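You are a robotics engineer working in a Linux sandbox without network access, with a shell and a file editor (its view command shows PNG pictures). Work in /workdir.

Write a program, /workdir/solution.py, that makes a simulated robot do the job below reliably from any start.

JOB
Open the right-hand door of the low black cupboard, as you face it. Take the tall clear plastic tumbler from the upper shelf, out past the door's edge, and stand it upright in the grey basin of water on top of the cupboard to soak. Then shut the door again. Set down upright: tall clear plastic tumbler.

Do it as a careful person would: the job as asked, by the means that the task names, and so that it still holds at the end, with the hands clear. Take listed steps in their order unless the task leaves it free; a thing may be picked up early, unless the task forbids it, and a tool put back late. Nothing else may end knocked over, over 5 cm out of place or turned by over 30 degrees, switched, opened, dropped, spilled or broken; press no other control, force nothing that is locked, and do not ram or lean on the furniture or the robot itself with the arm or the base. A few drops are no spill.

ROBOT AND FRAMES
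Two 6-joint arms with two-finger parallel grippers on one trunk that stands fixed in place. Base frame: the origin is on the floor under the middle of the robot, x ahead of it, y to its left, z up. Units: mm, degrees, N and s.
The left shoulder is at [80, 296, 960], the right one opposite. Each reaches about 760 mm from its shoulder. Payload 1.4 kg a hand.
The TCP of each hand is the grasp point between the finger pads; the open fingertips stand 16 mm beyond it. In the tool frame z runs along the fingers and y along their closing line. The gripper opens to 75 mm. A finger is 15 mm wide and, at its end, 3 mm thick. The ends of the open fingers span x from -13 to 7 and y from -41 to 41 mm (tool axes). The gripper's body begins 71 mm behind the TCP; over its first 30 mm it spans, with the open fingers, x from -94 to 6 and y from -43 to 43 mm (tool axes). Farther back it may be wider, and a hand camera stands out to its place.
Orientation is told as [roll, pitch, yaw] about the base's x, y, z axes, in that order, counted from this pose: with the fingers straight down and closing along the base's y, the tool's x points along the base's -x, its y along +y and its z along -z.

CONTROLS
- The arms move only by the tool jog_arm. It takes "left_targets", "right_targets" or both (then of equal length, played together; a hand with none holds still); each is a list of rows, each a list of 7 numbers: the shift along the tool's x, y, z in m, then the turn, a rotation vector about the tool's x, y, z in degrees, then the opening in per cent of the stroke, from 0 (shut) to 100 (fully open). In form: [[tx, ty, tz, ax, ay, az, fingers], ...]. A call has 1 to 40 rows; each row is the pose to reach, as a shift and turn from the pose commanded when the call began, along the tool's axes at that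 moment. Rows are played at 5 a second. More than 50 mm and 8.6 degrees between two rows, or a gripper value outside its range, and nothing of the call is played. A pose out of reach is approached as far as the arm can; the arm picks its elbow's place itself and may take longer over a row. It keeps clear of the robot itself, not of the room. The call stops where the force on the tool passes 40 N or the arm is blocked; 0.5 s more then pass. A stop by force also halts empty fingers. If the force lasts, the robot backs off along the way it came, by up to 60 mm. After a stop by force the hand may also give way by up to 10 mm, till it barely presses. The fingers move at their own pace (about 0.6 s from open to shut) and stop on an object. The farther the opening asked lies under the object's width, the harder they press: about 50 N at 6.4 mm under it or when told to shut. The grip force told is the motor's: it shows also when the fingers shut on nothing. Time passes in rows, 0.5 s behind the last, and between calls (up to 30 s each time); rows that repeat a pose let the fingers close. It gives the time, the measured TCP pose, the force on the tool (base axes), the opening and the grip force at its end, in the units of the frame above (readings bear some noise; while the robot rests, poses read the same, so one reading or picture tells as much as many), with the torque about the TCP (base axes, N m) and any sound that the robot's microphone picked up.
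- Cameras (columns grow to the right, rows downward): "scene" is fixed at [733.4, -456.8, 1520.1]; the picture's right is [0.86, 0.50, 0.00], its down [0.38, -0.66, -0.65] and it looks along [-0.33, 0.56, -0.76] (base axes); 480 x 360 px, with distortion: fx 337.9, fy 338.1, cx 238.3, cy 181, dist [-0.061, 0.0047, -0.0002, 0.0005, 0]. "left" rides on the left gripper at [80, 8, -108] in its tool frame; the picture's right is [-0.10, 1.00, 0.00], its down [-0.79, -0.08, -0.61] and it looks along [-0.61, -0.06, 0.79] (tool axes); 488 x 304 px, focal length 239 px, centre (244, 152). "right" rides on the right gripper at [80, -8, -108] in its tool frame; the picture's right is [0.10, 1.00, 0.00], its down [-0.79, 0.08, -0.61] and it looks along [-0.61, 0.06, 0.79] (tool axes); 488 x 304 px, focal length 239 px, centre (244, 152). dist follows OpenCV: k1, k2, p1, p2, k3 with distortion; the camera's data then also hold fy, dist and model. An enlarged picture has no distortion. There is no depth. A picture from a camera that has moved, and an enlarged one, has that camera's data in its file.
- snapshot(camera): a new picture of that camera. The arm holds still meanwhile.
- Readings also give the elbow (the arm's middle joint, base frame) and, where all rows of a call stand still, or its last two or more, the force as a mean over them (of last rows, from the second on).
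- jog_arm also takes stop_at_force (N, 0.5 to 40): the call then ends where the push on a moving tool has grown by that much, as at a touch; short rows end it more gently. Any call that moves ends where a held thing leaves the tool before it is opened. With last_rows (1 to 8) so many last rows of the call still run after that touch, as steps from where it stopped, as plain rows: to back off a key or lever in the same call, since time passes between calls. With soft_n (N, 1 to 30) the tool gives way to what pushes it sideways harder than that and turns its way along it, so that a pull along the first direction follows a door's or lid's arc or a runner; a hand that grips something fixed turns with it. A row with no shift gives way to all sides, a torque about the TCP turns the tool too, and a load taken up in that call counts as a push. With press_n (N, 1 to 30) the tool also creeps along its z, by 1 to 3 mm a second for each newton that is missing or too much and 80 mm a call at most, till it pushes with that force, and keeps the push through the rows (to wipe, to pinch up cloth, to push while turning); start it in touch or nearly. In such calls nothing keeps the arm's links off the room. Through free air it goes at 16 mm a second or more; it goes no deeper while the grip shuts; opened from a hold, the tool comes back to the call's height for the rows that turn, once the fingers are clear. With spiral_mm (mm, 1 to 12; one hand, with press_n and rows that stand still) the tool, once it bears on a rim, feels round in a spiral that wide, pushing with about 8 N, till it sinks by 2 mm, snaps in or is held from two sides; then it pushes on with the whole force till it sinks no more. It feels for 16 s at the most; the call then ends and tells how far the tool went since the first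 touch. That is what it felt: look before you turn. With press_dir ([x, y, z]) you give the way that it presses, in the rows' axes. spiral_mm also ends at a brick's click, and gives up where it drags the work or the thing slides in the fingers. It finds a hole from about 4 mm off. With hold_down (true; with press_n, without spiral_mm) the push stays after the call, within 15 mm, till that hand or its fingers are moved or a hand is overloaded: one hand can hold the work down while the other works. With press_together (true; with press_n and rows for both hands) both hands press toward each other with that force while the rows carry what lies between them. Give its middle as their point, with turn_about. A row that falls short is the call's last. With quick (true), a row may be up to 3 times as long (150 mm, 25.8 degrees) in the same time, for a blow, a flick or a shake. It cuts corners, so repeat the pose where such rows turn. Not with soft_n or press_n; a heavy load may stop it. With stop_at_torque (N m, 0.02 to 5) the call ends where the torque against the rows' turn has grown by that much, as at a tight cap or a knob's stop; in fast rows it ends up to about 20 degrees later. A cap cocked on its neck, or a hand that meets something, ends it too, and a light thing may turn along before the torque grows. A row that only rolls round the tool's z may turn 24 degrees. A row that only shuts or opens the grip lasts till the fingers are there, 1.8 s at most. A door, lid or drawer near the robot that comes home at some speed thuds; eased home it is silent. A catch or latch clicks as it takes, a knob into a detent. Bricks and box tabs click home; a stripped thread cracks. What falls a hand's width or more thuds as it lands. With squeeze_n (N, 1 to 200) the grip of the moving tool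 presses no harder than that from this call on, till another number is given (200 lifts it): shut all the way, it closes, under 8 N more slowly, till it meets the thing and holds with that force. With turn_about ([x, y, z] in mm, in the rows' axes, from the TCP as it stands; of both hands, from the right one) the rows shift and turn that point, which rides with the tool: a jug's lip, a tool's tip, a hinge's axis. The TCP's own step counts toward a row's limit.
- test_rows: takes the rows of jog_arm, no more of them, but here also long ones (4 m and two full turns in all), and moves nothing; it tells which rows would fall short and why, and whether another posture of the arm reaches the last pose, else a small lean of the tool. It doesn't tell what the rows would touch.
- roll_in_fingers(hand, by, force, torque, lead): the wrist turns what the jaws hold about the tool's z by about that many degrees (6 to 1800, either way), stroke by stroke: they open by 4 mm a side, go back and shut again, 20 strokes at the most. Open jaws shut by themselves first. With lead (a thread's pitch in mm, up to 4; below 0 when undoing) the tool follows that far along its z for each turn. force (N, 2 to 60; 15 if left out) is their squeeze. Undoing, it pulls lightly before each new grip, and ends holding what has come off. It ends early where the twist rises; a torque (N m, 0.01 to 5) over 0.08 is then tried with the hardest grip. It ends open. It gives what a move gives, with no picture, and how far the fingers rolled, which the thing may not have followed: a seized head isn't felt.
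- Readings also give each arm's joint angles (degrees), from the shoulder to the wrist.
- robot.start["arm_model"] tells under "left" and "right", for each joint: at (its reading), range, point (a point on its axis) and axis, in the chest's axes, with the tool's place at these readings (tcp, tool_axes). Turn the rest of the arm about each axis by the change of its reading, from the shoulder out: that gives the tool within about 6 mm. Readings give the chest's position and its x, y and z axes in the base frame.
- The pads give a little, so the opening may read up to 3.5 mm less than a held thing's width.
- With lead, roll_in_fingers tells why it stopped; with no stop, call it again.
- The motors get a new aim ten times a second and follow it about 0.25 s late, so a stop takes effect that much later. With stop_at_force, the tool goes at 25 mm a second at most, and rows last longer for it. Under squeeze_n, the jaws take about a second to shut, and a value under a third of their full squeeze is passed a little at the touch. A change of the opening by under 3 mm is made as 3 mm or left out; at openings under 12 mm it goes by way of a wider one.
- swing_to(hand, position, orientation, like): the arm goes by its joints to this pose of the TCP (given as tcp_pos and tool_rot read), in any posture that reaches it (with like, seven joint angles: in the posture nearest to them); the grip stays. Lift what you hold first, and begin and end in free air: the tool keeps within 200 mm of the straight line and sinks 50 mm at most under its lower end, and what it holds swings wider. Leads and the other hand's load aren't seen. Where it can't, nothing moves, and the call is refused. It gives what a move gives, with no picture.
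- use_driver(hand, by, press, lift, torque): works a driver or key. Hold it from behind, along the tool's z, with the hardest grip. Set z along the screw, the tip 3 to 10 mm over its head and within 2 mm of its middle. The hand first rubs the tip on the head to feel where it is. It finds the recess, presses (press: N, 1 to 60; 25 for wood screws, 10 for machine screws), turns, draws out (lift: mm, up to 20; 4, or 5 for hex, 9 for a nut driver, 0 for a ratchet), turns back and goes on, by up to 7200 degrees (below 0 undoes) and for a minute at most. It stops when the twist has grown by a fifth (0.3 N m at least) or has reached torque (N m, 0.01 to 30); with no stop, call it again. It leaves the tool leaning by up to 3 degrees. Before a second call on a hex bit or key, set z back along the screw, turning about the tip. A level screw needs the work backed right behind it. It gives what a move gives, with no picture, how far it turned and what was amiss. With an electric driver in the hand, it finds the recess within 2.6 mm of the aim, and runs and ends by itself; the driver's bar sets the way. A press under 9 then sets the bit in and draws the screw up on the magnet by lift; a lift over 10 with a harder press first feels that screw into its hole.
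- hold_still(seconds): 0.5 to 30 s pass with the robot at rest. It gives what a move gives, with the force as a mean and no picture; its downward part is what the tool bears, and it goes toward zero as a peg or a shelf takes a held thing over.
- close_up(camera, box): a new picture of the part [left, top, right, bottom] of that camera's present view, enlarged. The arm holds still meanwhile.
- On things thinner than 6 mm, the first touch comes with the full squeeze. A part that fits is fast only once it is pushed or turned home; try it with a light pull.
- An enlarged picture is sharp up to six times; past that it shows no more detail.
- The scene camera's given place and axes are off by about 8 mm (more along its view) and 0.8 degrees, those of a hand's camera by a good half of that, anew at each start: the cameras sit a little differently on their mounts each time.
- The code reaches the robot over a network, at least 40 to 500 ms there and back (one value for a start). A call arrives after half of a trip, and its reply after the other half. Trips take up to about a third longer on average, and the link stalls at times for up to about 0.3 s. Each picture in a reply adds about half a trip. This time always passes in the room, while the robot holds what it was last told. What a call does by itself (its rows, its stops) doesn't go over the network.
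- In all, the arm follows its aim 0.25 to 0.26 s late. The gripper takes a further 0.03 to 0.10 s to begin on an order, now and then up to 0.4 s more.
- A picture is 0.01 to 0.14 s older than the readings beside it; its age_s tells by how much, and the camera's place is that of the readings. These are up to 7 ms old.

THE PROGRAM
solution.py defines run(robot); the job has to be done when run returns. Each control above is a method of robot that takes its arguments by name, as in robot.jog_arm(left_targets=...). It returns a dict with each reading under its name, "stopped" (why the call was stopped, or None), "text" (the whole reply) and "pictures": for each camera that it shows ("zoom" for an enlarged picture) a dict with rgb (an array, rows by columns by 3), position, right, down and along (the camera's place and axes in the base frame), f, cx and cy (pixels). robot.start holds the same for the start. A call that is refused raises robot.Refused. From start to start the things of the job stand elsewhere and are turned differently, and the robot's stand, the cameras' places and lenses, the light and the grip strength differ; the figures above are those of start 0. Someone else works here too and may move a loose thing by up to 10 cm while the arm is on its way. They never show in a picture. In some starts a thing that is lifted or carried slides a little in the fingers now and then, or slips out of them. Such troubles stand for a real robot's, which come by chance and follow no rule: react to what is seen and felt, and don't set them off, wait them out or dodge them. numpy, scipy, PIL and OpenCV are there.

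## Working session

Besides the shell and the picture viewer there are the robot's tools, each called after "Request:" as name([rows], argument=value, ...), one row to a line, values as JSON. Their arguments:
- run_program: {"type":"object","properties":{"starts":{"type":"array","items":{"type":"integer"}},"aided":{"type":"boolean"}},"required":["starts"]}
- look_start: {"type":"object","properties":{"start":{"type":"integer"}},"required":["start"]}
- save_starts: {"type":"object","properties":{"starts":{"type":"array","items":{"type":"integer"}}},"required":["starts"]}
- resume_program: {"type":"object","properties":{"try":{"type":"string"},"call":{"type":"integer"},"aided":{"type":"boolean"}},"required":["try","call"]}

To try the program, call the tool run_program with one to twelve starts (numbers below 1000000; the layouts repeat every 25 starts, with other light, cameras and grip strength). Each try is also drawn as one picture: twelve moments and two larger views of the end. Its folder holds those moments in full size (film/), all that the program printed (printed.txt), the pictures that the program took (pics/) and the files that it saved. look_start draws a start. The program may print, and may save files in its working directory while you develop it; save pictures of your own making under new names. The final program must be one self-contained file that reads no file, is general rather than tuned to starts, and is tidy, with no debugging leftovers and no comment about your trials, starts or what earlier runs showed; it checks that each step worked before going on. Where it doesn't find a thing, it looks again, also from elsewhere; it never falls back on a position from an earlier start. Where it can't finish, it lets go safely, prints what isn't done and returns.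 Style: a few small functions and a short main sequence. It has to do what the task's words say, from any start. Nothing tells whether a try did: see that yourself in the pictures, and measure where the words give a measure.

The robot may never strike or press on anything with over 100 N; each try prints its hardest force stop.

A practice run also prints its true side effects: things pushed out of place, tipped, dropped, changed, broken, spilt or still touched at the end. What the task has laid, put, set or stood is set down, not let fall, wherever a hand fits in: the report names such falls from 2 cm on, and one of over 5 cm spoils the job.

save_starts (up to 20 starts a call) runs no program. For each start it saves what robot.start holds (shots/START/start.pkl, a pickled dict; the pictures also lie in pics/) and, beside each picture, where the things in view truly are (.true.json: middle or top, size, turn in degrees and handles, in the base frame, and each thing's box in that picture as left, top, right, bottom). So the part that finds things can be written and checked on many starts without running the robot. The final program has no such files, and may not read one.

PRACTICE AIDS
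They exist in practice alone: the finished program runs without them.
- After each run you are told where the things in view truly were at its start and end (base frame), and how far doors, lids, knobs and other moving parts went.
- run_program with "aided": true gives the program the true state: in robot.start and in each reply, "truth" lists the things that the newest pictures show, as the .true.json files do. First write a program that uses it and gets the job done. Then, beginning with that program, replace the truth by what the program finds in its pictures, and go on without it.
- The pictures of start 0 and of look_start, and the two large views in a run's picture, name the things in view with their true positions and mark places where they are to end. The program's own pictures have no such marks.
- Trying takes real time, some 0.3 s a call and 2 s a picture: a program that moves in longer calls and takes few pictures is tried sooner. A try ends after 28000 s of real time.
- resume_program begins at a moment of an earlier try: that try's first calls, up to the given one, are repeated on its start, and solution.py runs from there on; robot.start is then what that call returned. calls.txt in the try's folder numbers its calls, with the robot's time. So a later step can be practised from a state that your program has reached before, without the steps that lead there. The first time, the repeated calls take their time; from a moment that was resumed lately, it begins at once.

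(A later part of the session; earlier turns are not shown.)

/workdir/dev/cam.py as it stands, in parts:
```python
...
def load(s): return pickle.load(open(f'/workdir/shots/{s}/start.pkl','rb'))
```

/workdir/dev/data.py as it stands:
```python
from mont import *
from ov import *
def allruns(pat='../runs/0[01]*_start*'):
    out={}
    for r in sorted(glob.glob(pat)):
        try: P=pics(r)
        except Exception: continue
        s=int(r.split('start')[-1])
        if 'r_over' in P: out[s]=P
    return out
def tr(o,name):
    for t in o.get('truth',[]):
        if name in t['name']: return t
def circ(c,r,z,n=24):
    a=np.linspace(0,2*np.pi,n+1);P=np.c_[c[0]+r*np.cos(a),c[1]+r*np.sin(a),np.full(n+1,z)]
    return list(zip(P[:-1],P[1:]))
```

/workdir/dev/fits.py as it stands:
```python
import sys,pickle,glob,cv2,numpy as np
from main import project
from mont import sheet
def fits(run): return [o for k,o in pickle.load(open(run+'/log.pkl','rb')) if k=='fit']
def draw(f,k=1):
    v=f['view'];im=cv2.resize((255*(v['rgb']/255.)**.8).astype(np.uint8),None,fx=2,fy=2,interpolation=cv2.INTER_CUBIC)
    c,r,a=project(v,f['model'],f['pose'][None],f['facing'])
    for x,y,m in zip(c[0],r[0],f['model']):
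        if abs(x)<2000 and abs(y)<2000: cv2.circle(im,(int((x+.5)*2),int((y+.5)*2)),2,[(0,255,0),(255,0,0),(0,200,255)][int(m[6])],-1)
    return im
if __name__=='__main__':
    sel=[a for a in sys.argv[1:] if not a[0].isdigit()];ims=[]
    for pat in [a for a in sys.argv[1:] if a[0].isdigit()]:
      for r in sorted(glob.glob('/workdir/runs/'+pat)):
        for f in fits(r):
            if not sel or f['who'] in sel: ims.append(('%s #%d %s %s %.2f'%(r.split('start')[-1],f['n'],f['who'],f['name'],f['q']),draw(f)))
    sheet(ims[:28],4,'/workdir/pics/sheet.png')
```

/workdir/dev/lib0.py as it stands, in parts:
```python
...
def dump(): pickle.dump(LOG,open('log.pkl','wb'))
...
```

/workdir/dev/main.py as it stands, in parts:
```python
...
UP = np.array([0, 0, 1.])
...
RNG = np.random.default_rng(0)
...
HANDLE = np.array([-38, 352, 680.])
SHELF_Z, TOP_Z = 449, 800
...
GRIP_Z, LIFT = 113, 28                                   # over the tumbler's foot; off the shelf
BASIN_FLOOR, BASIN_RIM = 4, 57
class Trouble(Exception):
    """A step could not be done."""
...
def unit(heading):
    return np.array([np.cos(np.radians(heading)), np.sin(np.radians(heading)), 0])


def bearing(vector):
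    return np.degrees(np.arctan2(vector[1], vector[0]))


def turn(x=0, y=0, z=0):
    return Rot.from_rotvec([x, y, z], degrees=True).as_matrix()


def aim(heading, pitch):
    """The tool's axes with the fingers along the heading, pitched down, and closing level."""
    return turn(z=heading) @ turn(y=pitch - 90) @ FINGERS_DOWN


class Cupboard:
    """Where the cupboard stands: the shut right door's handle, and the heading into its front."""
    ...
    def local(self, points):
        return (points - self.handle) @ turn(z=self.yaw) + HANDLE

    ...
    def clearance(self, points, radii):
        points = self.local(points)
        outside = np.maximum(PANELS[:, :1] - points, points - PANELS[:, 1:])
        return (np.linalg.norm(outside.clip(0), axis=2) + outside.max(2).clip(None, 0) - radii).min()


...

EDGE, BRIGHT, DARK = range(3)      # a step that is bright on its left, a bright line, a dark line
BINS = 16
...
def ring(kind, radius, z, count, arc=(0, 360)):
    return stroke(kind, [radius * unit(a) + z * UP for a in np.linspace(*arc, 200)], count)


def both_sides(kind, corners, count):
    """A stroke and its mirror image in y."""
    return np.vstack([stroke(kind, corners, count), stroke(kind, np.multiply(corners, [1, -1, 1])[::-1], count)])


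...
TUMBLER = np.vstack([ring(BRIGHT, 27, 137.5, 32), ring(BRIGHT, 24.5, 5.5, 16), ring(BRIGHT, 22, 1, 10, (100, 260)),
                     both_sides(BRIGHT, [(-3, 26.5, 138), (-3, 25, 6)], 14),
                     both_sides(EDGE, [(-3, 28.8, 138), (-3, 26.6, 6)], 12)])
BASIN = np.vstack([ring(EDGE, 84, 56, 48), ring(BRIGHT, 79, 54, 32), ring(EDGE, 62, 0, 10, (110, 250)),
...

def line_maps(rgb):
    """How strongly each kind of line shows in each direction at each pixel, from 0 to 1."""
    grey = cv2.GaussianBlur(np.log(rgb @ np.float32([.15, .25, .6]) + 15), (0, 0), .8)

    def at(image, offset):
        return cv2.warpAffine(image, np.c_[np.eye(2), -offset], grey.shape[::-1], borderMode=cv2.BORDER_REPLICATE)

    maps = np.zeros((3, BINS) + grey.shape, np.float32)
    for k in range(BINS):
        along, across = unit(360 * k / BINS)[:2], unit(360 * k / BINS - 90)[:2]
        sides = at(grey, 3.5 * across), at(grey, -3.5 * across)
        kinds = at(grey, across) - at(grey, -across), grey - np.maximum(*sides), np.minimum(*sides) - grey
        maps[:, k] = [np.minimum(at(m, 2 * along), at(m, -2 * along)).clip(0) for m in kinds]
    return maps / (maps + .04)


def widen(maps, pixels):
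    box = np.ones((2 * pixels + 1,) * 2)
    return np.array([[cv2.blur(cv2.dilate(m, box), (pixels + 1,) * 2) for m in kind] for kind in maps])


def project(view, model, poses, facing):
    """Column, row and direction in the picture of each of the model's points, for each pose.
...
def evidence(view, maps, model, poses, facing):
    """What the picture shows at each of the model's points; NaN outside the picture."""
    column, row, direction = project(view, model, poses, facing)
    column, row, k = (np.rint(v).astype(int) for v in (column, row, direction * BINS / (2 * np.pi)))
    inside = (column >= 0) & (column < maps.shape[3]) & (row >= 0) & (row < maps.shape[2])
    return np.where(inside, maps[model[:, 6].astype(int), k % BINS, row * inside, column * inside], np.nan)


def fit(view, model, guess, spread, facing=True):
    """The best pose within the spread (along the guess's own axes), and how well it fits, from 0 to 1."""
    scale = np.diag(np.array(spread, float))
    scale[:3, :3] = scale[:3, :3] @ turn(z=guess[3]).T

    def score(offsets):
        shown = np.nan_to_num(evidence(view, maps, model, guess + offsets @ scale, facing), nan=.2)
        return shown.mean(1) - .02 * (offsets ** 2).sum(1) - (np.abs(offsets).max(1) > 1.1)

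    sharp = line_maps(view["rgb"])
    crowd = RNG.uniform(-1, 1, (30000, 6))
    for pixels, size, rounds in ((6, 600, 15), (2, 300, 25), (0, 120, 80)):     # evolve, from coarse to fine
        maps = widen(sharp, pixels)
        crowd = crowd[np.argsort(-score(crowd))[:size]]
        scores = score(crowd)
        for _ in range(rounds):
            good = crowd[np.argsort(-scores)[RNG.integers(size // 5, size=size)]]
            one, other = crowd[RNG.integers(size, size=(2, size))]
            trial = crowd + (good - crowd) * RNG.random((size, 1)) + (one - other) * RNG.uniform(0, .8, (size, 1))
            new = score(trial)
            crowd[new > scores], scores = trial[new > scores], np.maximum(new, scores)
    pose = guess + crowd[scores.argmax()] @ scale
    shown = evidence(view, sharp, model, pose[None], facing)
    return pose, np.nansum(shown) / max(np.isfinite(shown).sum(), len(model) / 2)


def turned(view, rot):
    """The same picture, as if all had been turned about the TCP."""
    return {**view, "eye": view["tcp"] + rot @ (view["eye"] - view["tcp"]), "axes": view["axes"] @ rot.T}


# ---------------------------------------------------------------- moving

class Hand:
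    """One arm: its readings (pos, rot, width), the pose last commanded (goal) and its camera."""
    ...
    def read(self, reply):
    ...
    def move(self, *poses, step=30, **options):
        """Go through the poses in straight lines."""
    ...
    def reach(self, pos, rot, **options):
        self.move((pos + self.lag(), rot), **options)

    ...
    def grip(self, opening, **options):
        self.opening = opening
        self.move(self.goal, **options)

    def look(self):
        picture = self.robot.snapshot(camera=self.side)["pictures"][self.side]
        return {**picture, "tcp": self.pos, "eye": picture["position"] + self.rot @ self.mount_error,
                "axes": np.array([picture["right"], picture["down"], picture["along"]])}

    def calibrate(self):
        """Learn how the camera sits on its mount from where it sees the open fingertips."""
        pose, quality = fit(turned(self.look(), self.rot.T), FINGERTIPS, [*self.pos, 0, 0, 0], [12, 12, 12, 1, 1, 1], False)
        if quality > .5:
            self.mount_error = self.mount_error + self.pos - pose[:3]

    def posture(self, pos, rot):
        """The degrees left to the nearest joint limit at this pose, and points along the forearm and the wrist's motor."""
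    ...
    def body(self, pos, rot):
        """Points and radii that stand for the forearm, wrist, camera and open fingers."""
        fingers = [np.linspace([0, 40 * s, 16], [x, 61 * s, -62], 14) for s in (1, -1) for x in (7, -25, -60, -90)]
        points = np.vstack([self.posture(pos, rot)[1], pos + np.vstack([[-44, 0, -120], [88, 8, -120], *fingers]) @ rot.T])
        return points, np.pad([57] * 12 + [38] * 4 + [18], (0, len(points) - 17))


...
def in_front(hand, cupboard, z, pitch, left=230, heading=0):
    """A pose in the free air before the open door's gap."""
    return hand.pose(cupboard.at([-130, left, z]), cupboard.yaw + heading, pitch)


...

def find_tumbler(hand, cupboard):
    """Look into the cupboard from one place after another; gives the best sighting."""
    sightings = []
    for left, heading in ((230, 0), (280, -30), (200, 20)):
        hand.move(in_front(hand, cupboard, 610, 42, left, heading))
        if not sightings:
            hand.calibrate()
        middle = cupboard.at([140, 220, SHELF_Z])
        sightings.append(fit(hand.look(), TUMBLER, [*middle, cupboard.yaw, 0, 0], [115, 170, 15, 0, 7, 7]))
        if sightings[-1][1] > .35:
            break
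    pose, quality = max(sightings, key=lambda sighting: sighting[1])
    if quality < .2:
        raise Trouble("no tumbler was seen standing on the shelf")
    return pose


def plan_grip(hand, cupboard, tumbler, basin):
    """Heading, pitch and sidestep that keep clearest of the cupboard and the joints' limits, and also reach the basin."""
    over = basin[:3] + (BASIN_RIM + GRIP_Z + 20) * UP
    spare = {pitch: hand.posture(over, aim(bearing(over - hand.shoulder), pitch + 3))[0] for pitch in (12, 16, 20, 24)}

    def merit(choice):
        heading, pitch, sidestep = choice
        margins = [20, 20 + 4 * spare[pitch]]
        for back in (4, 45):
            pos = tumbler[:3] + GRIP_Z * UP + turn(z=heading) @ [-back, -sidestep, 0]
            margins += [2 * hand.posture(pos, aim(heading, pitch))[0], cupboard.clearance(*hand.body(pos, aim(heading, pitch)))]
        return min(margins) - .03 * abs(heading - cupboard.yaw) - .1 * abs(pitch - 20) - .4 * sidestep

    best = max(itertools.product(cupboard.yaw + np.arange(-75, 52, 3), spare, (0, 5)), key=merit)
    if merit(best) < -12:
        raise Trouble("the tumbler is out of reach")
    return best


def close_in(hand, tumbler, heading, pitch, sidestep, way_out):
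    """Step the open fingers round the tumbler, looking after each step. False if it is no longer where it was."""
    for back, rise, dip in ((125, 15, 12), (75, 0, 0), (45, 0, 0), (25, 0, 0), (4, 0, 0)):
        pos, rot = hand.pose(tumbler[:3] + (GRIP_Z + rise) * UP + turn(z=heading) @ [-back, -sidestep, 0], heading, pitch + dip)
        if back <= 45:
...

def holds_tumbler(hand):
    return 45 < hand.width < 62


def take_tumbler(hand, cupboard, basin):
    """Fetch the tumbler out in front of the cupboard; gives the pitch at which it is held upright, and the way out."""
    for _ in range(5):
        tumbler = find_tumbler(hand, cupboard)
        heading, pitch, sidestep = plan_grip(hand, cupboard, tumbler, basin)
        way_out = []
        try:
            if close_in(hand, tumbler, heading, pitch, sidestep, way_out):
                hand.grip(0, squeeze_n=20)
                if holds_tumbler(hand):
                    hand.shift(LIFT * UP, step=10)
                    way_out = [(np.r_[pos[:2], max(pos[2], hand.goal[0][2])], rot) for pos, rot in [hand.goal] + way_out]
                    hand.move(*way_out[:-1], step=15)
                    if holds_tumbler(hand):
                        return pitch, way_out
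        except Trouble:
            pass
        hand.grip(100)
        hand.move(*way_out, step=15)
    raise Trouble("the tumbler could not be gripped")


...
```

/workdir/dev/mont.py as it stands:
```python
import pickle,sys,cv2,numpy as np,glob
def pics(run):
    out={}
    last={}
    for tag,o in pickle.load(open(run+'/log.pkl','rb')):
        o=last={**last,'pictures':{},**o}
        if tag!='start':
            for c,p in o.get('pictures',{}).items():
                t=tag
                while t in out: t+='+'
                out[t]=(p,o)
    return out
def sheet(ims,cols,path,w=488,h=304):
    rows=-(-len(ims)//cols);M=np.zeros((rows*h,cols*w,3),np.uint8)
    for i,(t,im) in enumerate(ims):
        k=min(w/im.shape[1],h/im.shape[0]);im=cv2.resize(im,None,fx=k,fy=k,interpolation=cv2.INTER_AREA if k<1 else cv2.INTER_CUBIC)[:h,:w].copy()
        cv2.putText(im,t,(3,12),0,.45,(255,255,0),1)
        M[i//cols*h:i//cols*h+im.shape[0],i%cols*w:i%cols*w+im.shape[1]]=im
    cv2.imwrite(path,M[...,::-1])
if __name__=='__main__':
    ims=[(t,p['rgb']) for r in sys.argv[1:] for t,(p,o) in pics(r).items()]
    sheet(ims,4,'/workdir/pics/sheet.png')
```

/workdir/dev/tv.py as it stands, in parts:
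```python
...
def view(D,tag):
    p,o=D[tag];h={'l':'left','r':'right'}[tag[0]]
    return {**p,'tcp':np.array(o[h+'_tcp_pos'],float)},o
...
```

View /workdir/pics/q.png

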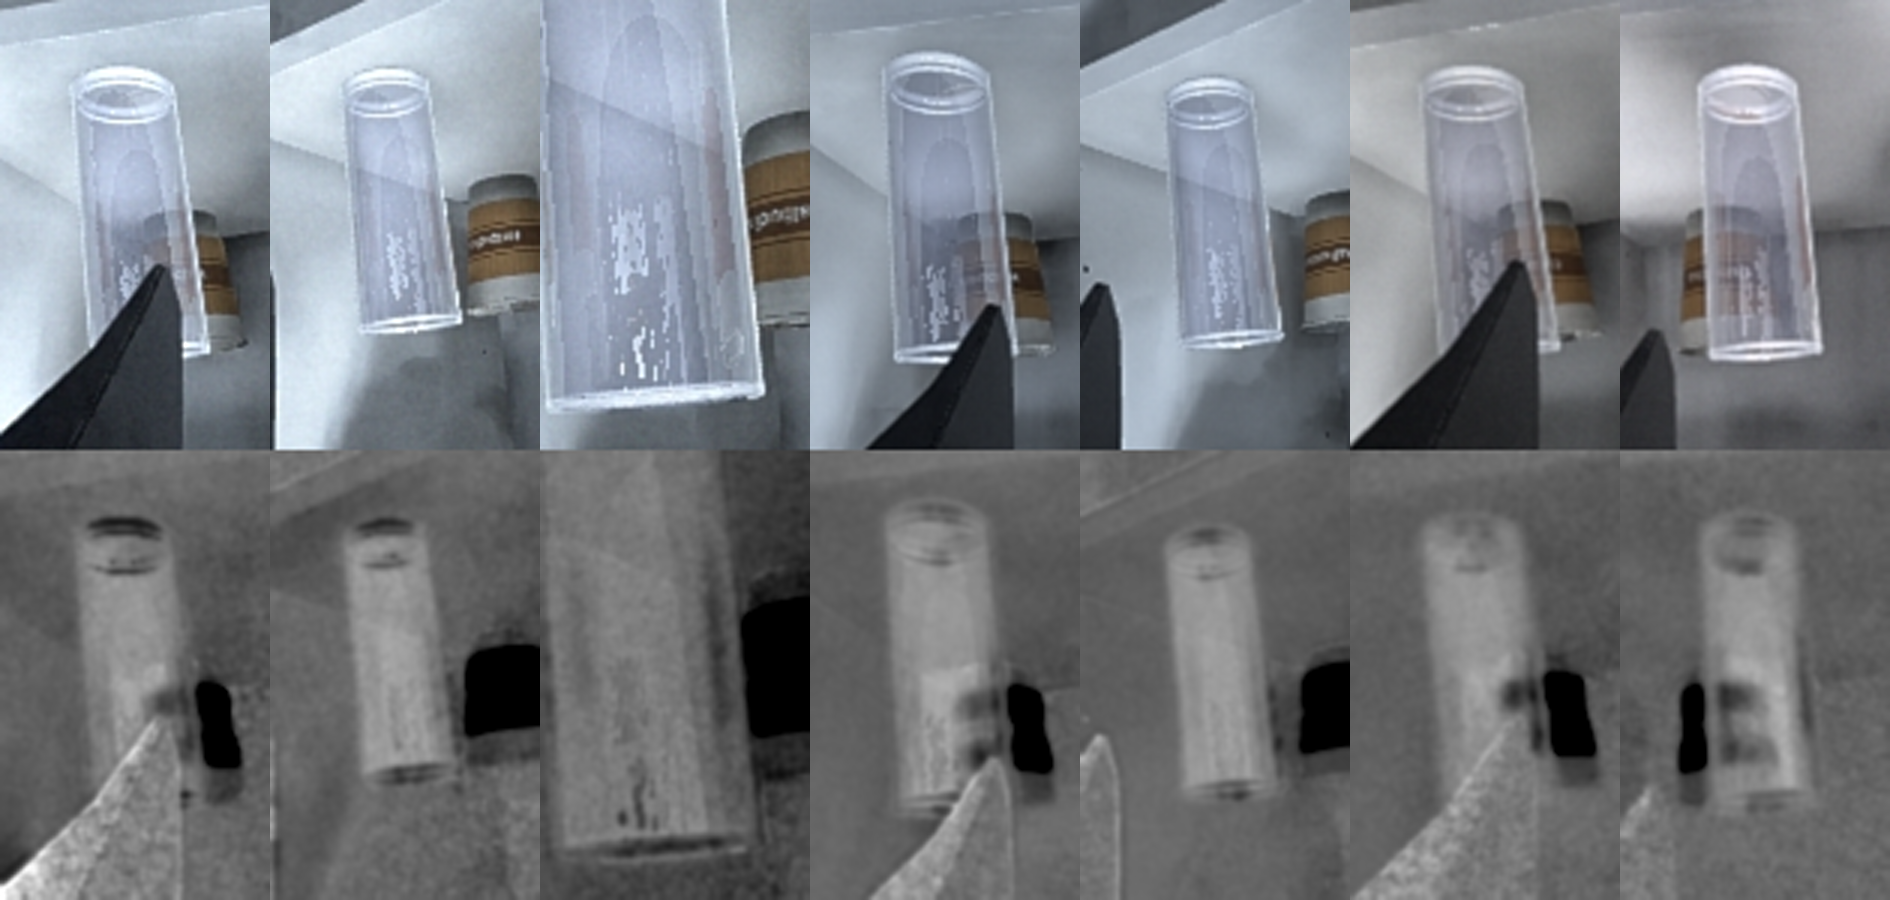

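```bash
cd /workdir/dev; python - <<'E'
s=open('main.py').read()
s=s.replace('''EDGE, BRIGHT, DARK = range(3)      # a step that is bright on its left, a bright line, a dark line''',
'''EDGE, BRIGHT, DARK, TINT = range(4)      # a step that is bright on its left; a bright line; a dark line; a step in blueness''')
s=s.replace('''                     both_sides(EDGE, [(-3, 28.8, 138), (-3, 26.6, 6)], 12)])''','''                     both_sides(EDGE, [(-3, 28.8, 138), (-3, 26.6, 6)], 10),
                     both_sides(TINT, [(-3, 27, 132), (-3, 25, 6)], 14)])''')
a=s.index('def line_maps'); b=s.index('def widen')
s=s[:a]+'''def line_maps(rgb):
    """How strongly each kind of line shows in each direction at each pixel, from 0 to 1."""
    grey = cv2.GaussianBlur(np.log(rgb @ np.float32([.15, .25, .6]) + 15), (0, 0), .8)
    blue = cv2.GaussianBlur(np.log(rgb + np.float32(15)) @ np.float32([-1, -1, 2]), (0, 0), 1.5)

    def at(image, offset):
        return cv2.warpAffine(image, np.c_[np.eye(2), -offset], grey.shape[::-1], borderMode=cv2.BORDER_REPLICATE)

    maps = np.zeros((4, BINS) + grey.shape, np.float32)
    for k in range(BINS):
        along, across = unit(360 * k / BINS)[:2], unit(360 * k / BINS - 90)[:2]
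        sides = at(grey, 3.5 * across), at(grey, -3.5 * across)
        kinds = (at(grey, across) - at(grey, -across), grey - np.maximum(*sides), np.minimum(*sides) - grey,
                 at(blue, 3 * across) - at(blue, -3 * across))
        maps[:, k] = [np.minimum(at(m, 2 * along), at(m, -2 * along)).clip(0) for m in kinds]
    return maps / (maps + .04)


'''+s[b:]
open('main.py','w').write(s)
E
sed -i 's/(0,200,255)\]/(0,200,255),(255,0,255)]/' fits.py
cat > t23.py <<'E'
import main,sys,glob,time
from main import *
from fits import fits
from multiprocessing import Pool
np.set_printoptions(suppress=True,precision=1,linewidth=200)
D=[]
for r in sorted(glob.glob('/workdir/runs/01[345]*')):
    for f in fits(r):
        if f['name']=='TUMBLER' and f['who'] in('find_tumbler','close_in') and not('41' in r and 49<f['n']<58):
            t=[t for t in f['truth'] if t['name']=='tall tumbler']
            if t: D.append((r[-2:],f,np.array(t[0]['centre'])-[0,0,70]))
def one(a):
    i,var=a;r,f,t=D[i];M=TUMBLER if var else TUMBLER[TUMBLER[:,6]<3]
    return [fit(f['view'],M,f['guess'],f['spread']) for _ in range(2)]
if __name__=='__main__':
  cv2.setNumThreads(1)
  for var in map(int,sys.argv[1:]):
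    t0=time.time()
    with Pool(2) as p: R=p.map(one,[(i,var) for i in range(len(D))])
    for who in('find_tumbler','close_in'):
        I=[i for i in range(len(D)) if D[i][1]['who']==who]
        q=np.array([[x[1] for x in R[i]] for i in I]);e=np.array([[np.linalg.norm((x[0][:3]-D[i][2])[:2]) for x in R[i]] for i in I])
        d=[np.linalg.norm(R[i][0][0][:3]-R[i][1][0][:3]) for i in I]
        print(var,who,len(I),'q',np.percentile(q,[0,5,25,50])*100,'err',np.percentile(e,[50,90,97,100]),'dq',np.percentile(np.ptp(q,axis=1),[50,90,100])*100,'dpos',np.percentile(d,[50,90,100]),'%.0fs'%(time.time()-t0))
E
python t23.py 0 1
```

```text
0 find_tumbler 26 q [19.8 22.3 28.7 40.6] err [ 7.2 21.3 65.9 75.6] dq [ 3.1  8.3 13.8] dpos [ 5.8 12.  72.4] 51s
0 close_in 66 q [26.7 40.4 52.2 60.5] err [ 4.5 11.4 15.5 17.3] dq [ 2.4 11.3 42.4] dpos [0.9 4.3 7.7] 51s
1 find_tumbler 26 q [32.9 33.3 37.7 41.5] err [ 8.4 22.4 64.  70.6] dq [1.9 3.8 5.6] dpos [ 5.  13.6 52.1] 54s
1 close_in 66 q [29.1 39.5 47.  54. ] err [ 5.2 13.9 16.4 20.9] dq [ 3.1 13.3 32.3] dpos [ 1.2  5.2 10.3] 54s
```

```bash
cd /workdir/dev; cat > t24.py <<'E'
import main,sys,glob,time,pickle,os
from t23 import *
def fit2(view,model,guess,spread,facing,cache,K,N,stages,jit):
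    scale = np.diag(np.array(spread, float));scale[:3, :3] = scale[:3, :3] @ turn(z=guess[3]).T
    def score(o):
        f=o.reshape(-1,6)
        shown = np.nan_to_num(evidence(view, maps, model, guess + f @ scale, facing), nan=.2)
        return (shown.mean(1) - .02 * (f ** 2).sum(1) - (np.abs(f).max(1) > 1.1)).reshape(o.shape[:-1])
    crowd=RNG.uniform(-1,1,(K,N,6));crowd[...,0]=(crowd[...,0]+2*np.arange(K)[:,None]+1)/K-1
    I=np.arange(K)[:,None]
    for pixels,size,rounds in stages:
        if pixels not in cache: cache[pixels]=widen(cache[0],pixels)
        maps=cache[pixels]
        if jit: crowd=crowd+RNG.normal(0,jit,crowd.shape)*(RNG.random(crowd.shape[:2]+(1,))<.7)
        crowd=crowd[I,np.argsort(-score(crowd))[:,:size]];scores=score(crowd)
        for _ in range(rounds):
            good=crowd[I,np.argsort(-scores)[:,RNG.integers(size//5,size=size)]]
            one,other=crowd[I,RNG.integers(size,size=(2,K,size))]
            trial=crowd+(good-crowd)*RNG.random((K,size,1))+(one-other)*RNG.uniform(0,.8,(K,size,1))
            new=score(trial);crowd[new>scores],scores=trial[new>scores],np.maximum(new,scores)
    return guess+crowd.reshape(-1,6)[scores.argmax()]@scale,scores.max()
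V={'old':(1,30000,((6,600,15),(2,300,25),(0,120,80)),0),
 'isl':(8,4000,((6,200,8),(2,100,15),(0,50,60)),0),
 'isl_j':(8,4000,((6,200,8),(2,100,15),(0,50,60)),.04),
 'short':(8,4000,((5,300,3),(2,150,8),(1,80,10),(0,50,60)),0),
 'one_short':(1,30000,((5,2000,4),(2,1200,8),(1,600,15),(0,300,70)),0),
 'four':(4,8000,((5,500,4),(2,300,8),(1,150,15),(0,80,70)),0),
}
def two(i):
    r,f,t=D[i];cache={0:line_maps(f['view']['rgb'])};out={}
    for k,v in V.items():
        t0=time.time();p,s=fit2(f['view'],TUMBLER,f['guess'],f['spread'],True,cache,*v);out[k]=(s,np.linalg.norm((p[:3]-t)[:2]),time.time()-t0)
    return out
if __name__=='__main__':
    cv2.setNumThreads(1)
    with Pool(2) as p: R=p.map(two,range(len(D)))
    best=np.array([max(x[0] for x in r.values()) for r in R])
    for who in('find_tumbler','close_in'):
        I=[i for i in range(len(D)) if D[i][1]['who']==who]
        for k in V:
            a=np.array([R[i][k] for i in I]);print(who,k,'gap',np.percentile(best[I]-a[:,0],[50,75,90,97,100])*100,'err',np.percentile(a[:,1],[50,90,97,100]),'t %.2f'%a[:,2].mean())
E
python t24.py
```

```text
find_tumbler old gap [3.2 5.2 6.5 7.3 7.5] err [ 8.2 56.2 68.2 68.8] t 0.42
find_tumbler isl gap [1.2 3.5 5.3 6.7 7.2] err [ 5.3 17.4 62.1 69.4] t 0.47
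find_tumbler isl_j gap [0.2 0.5 1.5 2.5 4.5] err [ 6.3 39.9 68.  71.6] t 0.49
find_tumbler short gap [0.5 0.9 1.9 3.  3.1] err [ 6.6 15.1 68.7 68.7] t 0.55
find_tumbler one_short gap [0.1 1.1 2.8 4.4 4.7] err [ 5.5 58.8 61.7 65.6] t 0.48
find_tumbler four gap [0.4 0.8 3.2 5.7 6.8] err [ 5.3 19.  61.6 65.2] t 0.49
close_in old gap [ 6.4 11.5 18.2 22.3 27.2] err [ 6.5 13.2 14.3 17.6] t 0.41
close_in isl gap [1.2 2.9 4.2 6.5 7.6] err [ 3.7  7.5 15.3 16.6] t 0.46
close_in isl_j gap [0.  0.4 1.1 2.1 3.2] err [ 3.1  7.5 14.1 15.9] t 0.47
close_in short gap [0.4 0.8 1.5 2.6 3. ] err [ 3.   8.  12.5 18.1] t 0.54
close_in one_short gap [0.6 1.8 3.7 4.6 7.2] err [ 3.3  9.1 13.9 17.8] t 0.46
close_in four gap [0.6 1.1 1.7 2.6 2.8] err [ 3.4  8.2 12.5 14.9] t 0.48
```

```bash
cd /workdir/dev; python - <<'E'
s=open('main.py').read()
a=s.index('def fit('); b=s.index('def turned')
s=s[:a]+'''def fit(view, model, guess, spread, facing=True):
    """The best pose within the spread (along the guess's own axes), and how well it fits, from 0 to 1.

    Groups of trial poses start at different depths and evolve apart, on ever sharper maps.
    """
    scale = np.diag(np.array(spread, float))
    scale[:3, :3] = scale[:3, :3] @ turn(z=guess[3]).T

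    def score(offsets):
        shown = evidence(view, maps, model, guess + offsets.reshape(-1, 6) @ scale, facing)
        mean = np.nan_to_num(shown, nan=.2).mean(1).reshape(offsets.shape[:2])
        return mean - .02 * (offsets ** 2).sum(2) - (np.abs(offsets).max(2) > 1.1)

    sharp, group = line_maps(view["rgb"]), np.arange(8)[:, None]
    crowd = RNG.uniform(-1, 1, (8, 4000, 6))
    crowd[..., 0] = (crowd[..., 0] + 2 * group + 1) / 8 - 1
    for pixels, size, rounds in ((5, 300, 5), (2, 150, 10), (1, 80, 10), (0, 50, 70)):
        maps = widen(sharp, pixels)
        crowd = np.hstack([crowd[:, :size], crowd + RNG.normal(0, .04, crowd.shape)])
        crowd = crowd[group, np.argsort(-score(crowd))[:, :size]]
        scores = score(crowd)
        for _ in range(rounds):
            good = crowd[group, np.argsort(-scores)[:, RNG.integers(size // 5, size=size)]]
            one, other = crowd[group, RNG.integers(size, size=(2, 8, size))]
            trial = crowd + (good - crowd) * RNG.random((8, size, 1)) + (one - other) * RNG.uniform(0, .8, (8, size, 1))
            new = score(trial)
            crowd[new > scores], scores = trial[new > scores], np.maximum(new, scores)
    pose = guess + crowd.reshape(-1, 6)[scores.argmax()] @ scale
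    shown = evidence(view, sharp, model, pose[None], facing)
    return pose, np.nansum(shown) / max(np.isfinite(shown).sum(), len(model) / 2)


'''+s[b:]
open('main.py','w').write(s)
E
cat > t25.py <<'E'
from t23 import *
from fits import draw
from mont import sheet
D=[d for d in D if d[1]['who']=='find_tumbler']
def one(i):
    r,f,t=D[i]
    p,q=fit(f['view'],TUMBLER,f['guess'],f['spread']);p2,q2=fit(f['view'],TUMBLER,np.r_[t,f['guess'][3],0,0],[12,12,12,0,7,7])
    return p,q,p2,q2
if __name__=='__main__':
    cv2.setNumThreads(1)
    with Pool(2) as p: R=p.map(one,range(len(D)))
    ims=[]
    for (r,f,t),(p,q,p2,q2) in zip(D,R):
        e=(p[:3]-t)@turn(z=45);print(r,f['n'],'%.2f %.2f'%(q,q2),e,(p2[:3]-t)@turn(z=45))
        if abs(e[0])>25:
            for pp in(p,p2):
                im=draw({**f,'model':TUMBLER,'pose':pp});c,w,_=project(f['view'],TUMBLER,p2[None],True);x=int(c.mean()*2);y=max(int(w.mean()*2),130)
                ims.append(cv2.resize(im[y-130:y+130,x-70:x+70,::-1],None,fx=2,fy=2))
    if ims: cv2.imwrite('/workdir/pics/q.png',np.hstack(ims[:6]))
E
python t25.py
```

```text
t9 24 0.59 0.63 [7.7 0.8 1.4] [ 3.5 -0.4 -3.6]
16 24 0.39 0.38 [-0.8 -1.6  4.7] [ 0.6 -2.5  2.9]
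16 26 0.41 0.40 [ 59.7 -30.9  12.2] [4.3 1.9 6.3]
t6 24 0.57 0.57 [-2.8 -4.5  0.6] [-3.4 -4.1 -0.5]
t7 24 0.59 0.60 [-2.3  0.8 -1.9] [-5.4 -0.2 -5.2]
t9 24 0.60 0.60 [11.9  2.2  0.2] [ 6.5  0.9 -1.7]
29 24 0.59 0.58 [ 8.  -2.6 -0.6] [ 1.2 -1.7 -1. ]
33 24 0.53 0.50 [ 4.3 13.   7.6] [-0.1 11.1 -0.6]
35 24 0.58 0.58 [-6.5  1.5  1.3] [-5.9  1.6  1.8]
39 24 0.59 0.57 [16.9  6.6  5. ] [4.7 2.8 1.1]
40 24 0.49 0.49 [ 3.5 -2.   4.4] [ 2.6 -1.6  2.9]
41 24 0.39 0.39 [-3.4  2.7  1.3] [-2.8  1.4  3. ]
41 26 0.39 0.39 [2.  3.4 8. ] [-0.8  5.5  7.2]
41 28 0.47 0.48 [-6.6  1.6 -1.3] [-4.5  1.6  0.4]
41 34 0.41 0.41 [-3.7  1.4  3.1] [-1.7  0.7  2.7]
41 36 0.39 0.39 [ 54.1 -26.9   6.4] [2.9 2.4 7. ]
41 38 0.46 0.48 [-5.1 -0.3  3.7] [-5.1  0.8  1.2]
41 46 0.38 0.38 [ 1.8 -1.2  7.4] [-3.8  1.4  2.1]
41 48 0.39 0.39 [ 54.4 -26.2   7.5] [ 0.9  3.8 10.7]
41 61 0.42 0.41 [-1.3 -1.7  7.8] [-1.8 -1.3  4.9]
41 63 0.43 0.43 [0.9 4.2 9.2] [2.4 3.2 8.2]
41 65 0.43 0.43 [-5.1  1.3  1.8] [-3.3  1.2  3.2]
44 24 0.51 0.50 [1.1 3.3 6.4] [-1.3  2.9  2.6]
49 24 0.39 0.39 [-0.5 -1.8  1.9] [ 0.8 -2.4  0.5]
49 26 0.36 0.36 [-3.3 -9.2  4.7] [-5.5 -7.1  3.4]
49 28 0.51 0.49 [-4.   1.7 -5.7] [-1.7  1.3 -0.6]
```

View /workdir/pics/q.png

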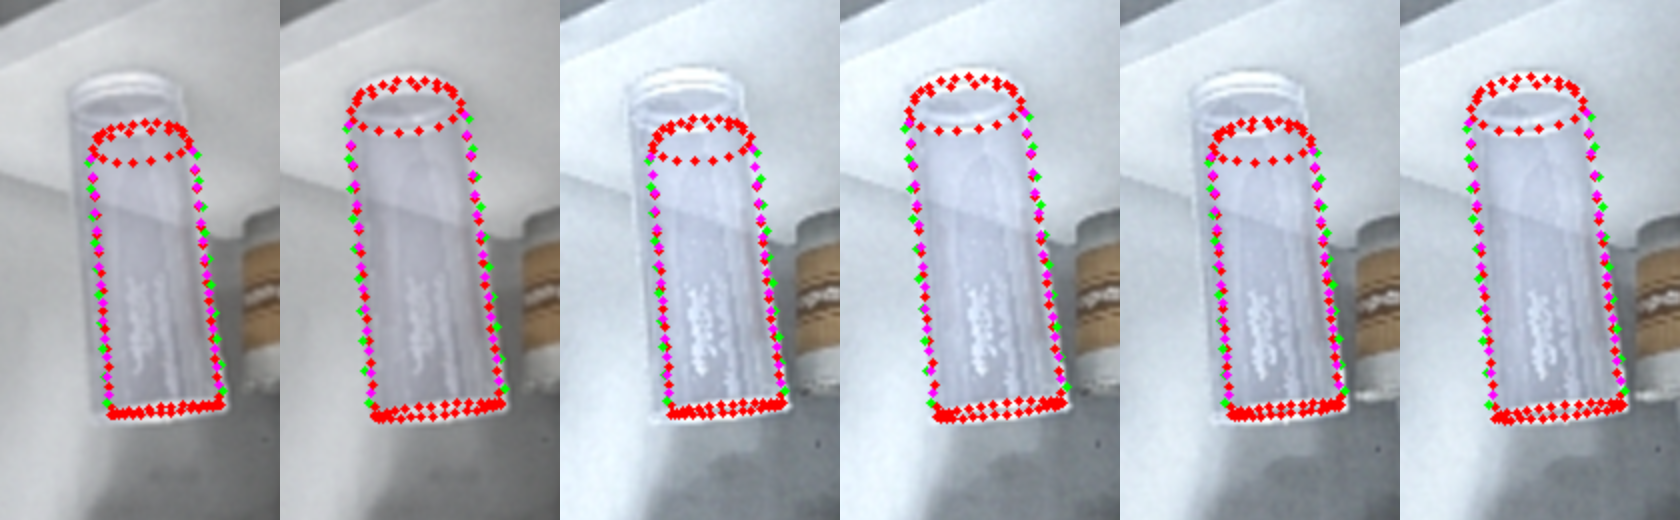

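```bash
cd /workdir/dev; python - <<'E'
s=open('main.py').read()
s=s.replace('''both_sides(TINT, [(-3, 27, 132), (-3, 25, 6)], 14)])''','''both_sides(TINT, [(-3, 27, 132), (-3, 25, 6)], 14), ring(TINT, 24, 3, 12, (100, 260))])''')
open('main.py','w').write(s)
E
cat > t26.py <<'E'
from t23 import *
D=[d for d in D if d[1]['who']=='find_tumbler']
def one(i):
    r,f,t=D[i]
    p,q=fit(f['view'],TUMBLER,f['guess'],f['spread']);p2,q2=fit(f['view'],TUMBLER,np.r_[t,f['guess'][3],0,0],[12,12,12,0,7,7])
    c,w,_=project(f['view'],TUMBLER,p2[None],True);m=np.zeros(f['view']['rgb'].shape[:2],np.uint8)
    cv2.fillConvexPoly(m,cv2.convexHull(np.int32(np.c_[c[0],w[0]])),1);m=cv2.dilate(m,np.ones((11,11)))
    v={**f['view'],'rgb':cv2.inpaint(f['view']['rgb'],m,3,cv2.INPAINT_TELEA)}
    return p,q,q2,fit(v,TUMBLER,f['guess'],f['spread'])[1]
if __name__=='__main__':
    cv2.setNumThreads(1)
    with Pool(2) as p: R=p.map(one,range(len(D)))
    for (r,f,t),(p,q,q2,qn) in zip(D,R):
        e=(p[:3]-t)@turn(z=45);print(r,f['n'],'%.2f %.2f neg %.2f'%(q,q2,qn),e)
E
python t26.py; python t23.py 1
```

```text
t9 24 0.58 0.59 neg 0.16 [ 8.6  0.3 -4.1]
16 24 0.39 0.39 neg 0.18 [ 2.7 -3.4  6.3]
16 26 0.41 0.41 neg 0.21 [4.  2.1 5.7]
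t6 24 0.53 0.53 neg 0.14 [-4.7 -4.2  0.3]
t7 24 0.55 0.57 neg 0.20 [-0.5  1.2  1.8]
t9 24 0.56 0.57 neg 0.16 [11.4  1.2  0.4]
29 24 0.58 0.57 neg 0.15 [ 7.2 -2.6  2.5]
33 24 0.50 0.49 neg 0.17 [ 3.9 13.1  2.2]
35 24 0.55 0.55 neg 0.20 [-6.1  1.4  1. ]
39 24 0.56 0.54 neg 0.20 [16.8  6.4  6.2]
40 24 0.47 0.47 neg 0.16 [ 3.4 -1.9  4.3]
41 24 0.38 0.38 neg 0.18 [-2.7  2.4  2.7]
41 26 0.41 0.39 neg 0.20 [2.8 2.7 8.8]
41 28 0.46 0.45 neg 0.16 [-3.8  1.3  0.7]
41 34 0.39 0.39 neg 0.19 [-1.5  0.6  2.2]
41 36 0.42 0.40 neg 0.23 [ 3.6  1.4 10.9]
41 38 0.47 0.46 neg 0.17 [-0.9  1.1  0.4]
41 46 0.37 0.37 neg 0.19 [-0.7  0.2 -0.5]
41 48 0.42 0.38 neg 0.22 [ 3.4  2.4 13.9]
41 61 0.40 0.40 neg 0.18 [ 1.3 -2.1  8.4]
41 63 0.44 0.44 neg 0.23 [3.  3.1 8.4]
41 65 0.42 0.41 neg 0.13 [-3.1  1.5 -2.6]
44 24 0.50 0.50 neg 0.17 [2.2 3.6 6.4]
49 24 0.40 0.40 neg 0.16 [-1.  -2.1  2.6]
49 26 0.37 0.36 neg 0.18 [  0.9 -11.    6.5]
49 28 0.48 0.48 neg 0.16 [-6.2  2.4 -1. ]
1 find_tumbler 26 q [36.9 37.3 40.1 45.1] err [ 5.1 10.3 15.8 17.9] dq [0.4 1.1 1.8] dpos [2.4 5.3 9.7] 78s
1 close_in 66 q [47.9 53.8 60.4 64. ] err [ 3.4  7.7 15.8 16.1] dq [0.3 1.6 2.8] dpos [0.7 2.3 6.1] 78s
```

```bash
cd /workdir/dev; python - <<'E'
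s=open('main.py').read()
a=s.index('def find_tumbler'); b=s.index('def holds_tumbler')
s=s[:a]+'''def find_tumbler(hand, cupboard):
    """Look into the cupboard from one place after another; gives the best sighting."""
    sightings = []
    for left, heading in ((230, 0), (200, 20), (190, -10)):
        hand.move(in_front(hand, cupboard, 610, 42, left, heading))
        if not sightings:
            hand.calibrate()
        middle = cupboard.at([140, 220, SHELF_Z])
        sightings.append(fit(hand.look(), TUMBLER, [*middle, cupboard.yaw, 0, 0], [115, 170, 15, 0, 7, 7]))
        if sightings[-1][1] > .45:
            break
    pose, quality = max(sightings, key=lambda sighting: sighting[1])
    if quality < .28:
        raise Trouble("no tumbler was seen standing on the shelf")
    return pose


def short_of(hand, tumbler, grip, back):
    """The hand's pose that far before a grip, which is given as heading, pitch and sidestep."""
    heading, pitch, sidestep = grip
    pos = tumbler[:3] + GRIP_Z * UP + turn(z=heading) @ [-back, -sidestep, 0]
    if back > 100:
        return hand.pose(pos + 15 * UP, heading, pitch + 12)
    return hand.pose(pos, heading, pitch) if back > 50 else (pos, aim(heading, pitch))


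def plan_grip(hand, cupboard, tumbler, basin):
    """The grip that keeps clearest of the cupboard and of the joints' limits, and also reaches the basin."""
    over = basin[:3] + (BASIN_RIM + GRIP_Z + 20) * UP
    spare = {pitch: hand.posture(over, aim(bearing(over - hand.shoulder), pitch + 3))[0] for pitch in range(12, 33, 4)}

    def merit(grip):
        heading, pitch, sidestep = grip
        way = [short_of(hand, tumbler, grip, back) for back in (125, 75, 45, 4)]
        way.append((way[-1][0] + LIFT * UP, way[-1][1]))
        margins = [min(2 * hand.posture(*pose)[0] + 4, cupboard.clearance(*hand.body(*pose))) for pose in way]
        return min(20, 20 + 4 * spare[pitch], *margins) - .03 * abs(heading - cupboard.yaw) - .1 * abs(pitch - 20) - .4 * sidestep

    best = max(itertools.product(cupboard.yaw + np.arange(-60, 52, 3), spare, (0, 5)), key=merit)
    if merit(best) < -15:
        raise Trouble("the tumbler is out of reach")
    return best


def close_in(hand, tumbler, grip, way_out):
    """Step the open fingers round the tumbler, looking after each step. False if it is no longer where it was."""
    for back in (125, 75, 45, 25, 4):
        pos, rot = short_of(hand, tumbler, grip, back)
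        if back > 50:
            level = turn(*-tumbler[4:])
        way_out.insert(0, hand.goal)
        hand.reach(pos, level @ rot, step=30 if back > 50 else 10)
        seen, quality = fit(hand.look(), TUMBLER, tumbler, [45, 45, 15, 0, 5, 5] if back > 50 else [30, 30, 12, 0, 3, 3])
        if quality < .38 or np.linalg.norm(seen[:2] - tumbler[:2]) > (30 if back > 100 else 18):
            return False
        tumbler = seen
    return True


'''+s[b:]
s=s.replace('''        heading, pitch, sidestep = plan_grip(hand, cupboard, tumbler, basin)
        way_out = []
        try:
            if close_in(hand, tumbler, heading, pitch, sidestep, way_out):''','''        grip, way_out = plan_grip(hand, cupboard, tumbler, basin), []
        try:
            if close_in(hand, tumbler, grip, way_out):''').replace("return pitch, way_out","return grip[1], way_out")
open('main.py','w').write(s)
E
cat > lay.py <<'E'
import pickle,glob,json,numpy as np
from data import allruns,tr
lay={}
for s,P in allruns('../runs/0[01]*_start*').items():
    d=lay.setdefault(s%25,{})
    for o in P.values():
        for t in o.get('truth',[]):
            if t['name']=='tall tumbler' and t['centre'][2]==519: d.setdefault('t',t['centre'])
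            if t['name']=='water basin': d.setdefault('b',(t.get('centre') or t['top'])[:2])
            if t['name'].startswith('right black') and 'pivot' in t: d.setdefault('h',t['pivot'][:2])
for s in range(40):
    T=json.load(open(f'/workdir/shots/{s}/pics/000_scene.true.json'));T=T if isinstance(T,list) else T['things']
    d=lay.setdefault(s%25,{})
    for t in T:
        if t['name']=='water basin': d.setdefault('b',(t.get('centre') or t['top'])[:2])
        if t['name'].startswith('right black') and 'pivot' in t: d.setdefault('h',t['pivot'][:2])
pickle.dump(lay,open('lay.pkl','wb'))
print([k for k in lay if len(lay[k])<3])
E
python lay.py
cat > t27.py <<'E'
import pickle,time
from main import *
from multiprocessing import Pool
np.set_printoptions(suppress=True,precision=0,linewidth=200)
class Rb: start=pickle.load(open('/workdir/shots/0/start.pkl','rb'))
H=Hand(Rb,'left');lay=pickle.load(open('lay.pkl','rb'))
def one(k):
    d=lay[k]
    if len(d)<3: return '%d ?'%k
    C=Cupboard(np.r_[d['h'],0]+turn(z=45)@HANDLE,45);t=np.r_[d['t'][:2],449,45,0,0];t0=time.time()
    try: g=plan_grip(H,C,t,np.r_[d['b'],800,0,0,0])
    except Trouble: return '%d out of reach'%k
    out='%2d %s hinge %s %s %.0fs'%(k,C.local(t[:3])[:2],np.array(d['h']),np.array(g),time.time()-t0)
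    for b in(125,75,45,4,-4):
        pos,rot=short_of(H,t,g,abs(b));pos=pos+(b<0)*LIFT*UP;P,R=H.body(pos,rot)
        out+=' | r%.0f f%.0f m%.0f h%.0f'%(H.posture(pos,rot)[0],*(min(C.clearance(P[a],R[a]),99) for a in(slice(12),slice(12,15),slice(15,None))))
    return out
with Pool(2) as p: print('\n'.join(p.map(one,sorted(lay))))
E
python t27.py
```

```text
Traceback (most recent call last):
  File "/workdir/dev/lay.py", line 7, in <module>
    for t in o.get('truth',[]):
             ^^^^^
AttributeError: 'tuple' object has no attribute 'get'
Traceback (most recent call last):
  File "/workdir/dev/t27.py", line 6, in <module>
    H=Hand(Rb,'left');lay=pickle.load(open('lay.pkl','rb'))
                                      ~~~~^^^^^^^^^^^^^^^^
FileNotFoundError: [Errno 2] No such file or directory: 'lay.pkl'
```

```bash
cd /workdir/dev; sed -i "s/    for o in P.values():/    for o in [x for v in P.values() for x in v if isinstance(x,dict)]:/" lay.py; python lay.py; python t27.py
```

```text
[]
 0 [ 63. 276.] hinge [633.  41.] [45 20  0] 4s | r31 f99 m99 h91 | r21 f99 m99 h73 | r24 f92 m99 h62 | r26 f57 m61 h62 | r27 f60 m47 h62
 1 [ 62. 249.] hinge [669.  77.] [45 20  0] 4s | r33 f99 m99 h99 | r26 f99 m99 h98 | r28 f99 m97 h90 | r26 f70 m57 h89 | r32 f71 m44 h84
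 2 [ 63. 301.] hinge [633.  42.] [45 20  0] 4s | r31 f99 m99 h75 | r22 f96 m99 h51 | r25 f74 m99 h39 | r19 f49 m59 h37 | r19 f49 m45 h37
 3 [ 63. 275.] hinge [704. -29.] [45 20  0] 4s | r30 f99 m99 h92 | r20 f99 m99 h74 | r22 f90 m99 h64 | r25 f63 m67 h63 | r25 f61 m52 h63
 4 [ 60. 228.] hinge [704.  41.] [45 20  0] 4s | r32 f99 m98 h99 | r23 f99 m99 h99 | r25 f99 m99 h99 | r22 f75 m63 h99 | r29 f73 m49 h84
 5 [ 64. 256.] hinge [633.  41.] [45 20  0] 4s | r31 f99 m99 h99 | r21 f99 m99 h91 | r24 f92 m99 h83 | r28 f58 m61 h82 | r28 f60 m47 h82
 6 [ 63. 286.] hinge [704. -29.] [45 12  0] 4s | r22 f99 m99 h87 | r12 f99 m99 h67 | r15 f83 m99 h57 | r19 f55 m86 h52 | r19 f57 m71 h52
 7 [ 62. 359.] hinge [633.  42.] [75 20  5] 4s | r11 f99 m99 h79 | r13 f88 m99 h39 | r4 f49 m99 h24 | r18 f19 m93 h6 | r18 f19 m70 h6
 8 [111. 356.] hinge [598.  77.] [66 12  0] 4s | r22 f87 m99 h46 | r11 f59 m99 h28 | r13 f36 m72 h17 | r11 f2 m42 h14 | r11 f8 m16 h14
 9 [ 52. 277.] hinge [704. -29.] [45 16  0] 4s | r26 f99 m99 h99 | r16 f99 m99 h78 | r18 f97 m99 h67 | r21 f68 m87 h61 | r21 f71 m73 h61
10 [ 64. 358.] hinge [633.  41.] [75 20  5] 4s | r11 f99 m99 h79 | r13 f87 m99 h40 | r4 f48 m99 h26 | r18 f18 m94 h8 | r18 f18 m70 h8
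11 [ 64. 267.] hinge [633. 112.] [45 20  0] 4s | r35 f99 m99 h97 | r16 f99 m99 h81 | r14 f91 m92 h71 | r13 f59 m53 h71 | r13 f64 m41 h71
12 [ 63. 262.] hinge [669.   6.] [45 20  0] 4s | r31 f99 m99 h99 | r20 f99 m99 h85 | r23 f95 m99 h76 | r26 f62 m65 h76 | r26 f61 m50 h76
13 [ 63. 308.] hinge [704. -29.] [45 20  0] 4s | r31 f99 m99 h70 | r20 f93 m99 h45 | r23 f69 m99 h32 | r26 f41 m65 h30 | r26 f42 m50 h30
14 [ 63. 366.] hinge [669.  77.] [81 16  5] 4s | r12 f99 m99 h80 | r14 f85 m99 h39 | r2 f45 m99 h23 | r14 f19 m99 h6 | r14 f16 m76 h6
15 [105. 180.] hinge [669.   6.] [45 16  0] 4s | r25 f99 m48 h99 | r18 f95 m62 h99 | r16 f71 m69 h99 | r13 f41 m44 h71 | r20 f36 m23 h78
16 [ 84. 121.] hinge [633. 112.] [39 20  0] 4s | r36 f99 m25 h56 | r25 f99 m39 h53 | r23 f89 m41 h50 | r21 f57 m40 h46 | r27 f54 m25 h46
17 [ 62. 279.] hinge [704.  42.] [45 16  0] 4s | r29 f99 m99 h93 | r21 f99 m99 h73 | r24 f93 m99 h62 | r22 f70 m70 h59 | r29 f70 m56 h59
18 [ 63. 262.] hinge [669.  77.] [45 20  0] 4s | r33 f99 m99 h99 | r26 f99 m99 h85 | r28 f99 m95 h76 | r26 f68 m56 h76 | r28 f70 m43 h76
19 [ 95. 363.] hinge [633.  42.] [72 12  5] 4s | r11 f96 m99 h56 | r10 f70 m99 h31 | r10 f36 m99 h22 | r11 f13 m80 h11 | r11 f14 m53 h11
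20 [ 63. 252.] hinge [775. -29.] [39 20  0] 4s | r28 f99 m99 h94 | r19 f99 m99 h82 | r16 f78 m99 h78 | r8 f52 m61 h79 | r15 f60 m48 h79
21 [ 63. 281.] hinge [598.  77.] [45 20  0] 4s | r31 f99 m99 h88 | r23 f99 m99 h69 | r16 f84 m98 h58 | r10 f47 m57 h57 | r10 f54 m44 h57
22 [ 55. 264.] hinge [704. -29.] [45 20  0] 4s | r30 f99 m99 h99 | r20 f99 m99 h87 | r21 f99 m99 h76 | r24 f69 m75 h74 | r24 f67 m60 h74
23 [ 64. 283.] hinge [633.  41.] [45 20  0] 4s | r31 f99 m99 h86 | r22 f99 m99 h67 | r25 f86 m99 h56 | r24 f55 m60 h55 | r25 f59 m46 h55
24 [ 76. 118.] hinge [669.  77.] [36 20  0] 4s | r33 f99 m34 h60 | r21 f99 m47 h56 | r19 f97 m47 h51 | r15 f67 m45 h45 | r22 f62 m34 h45
```

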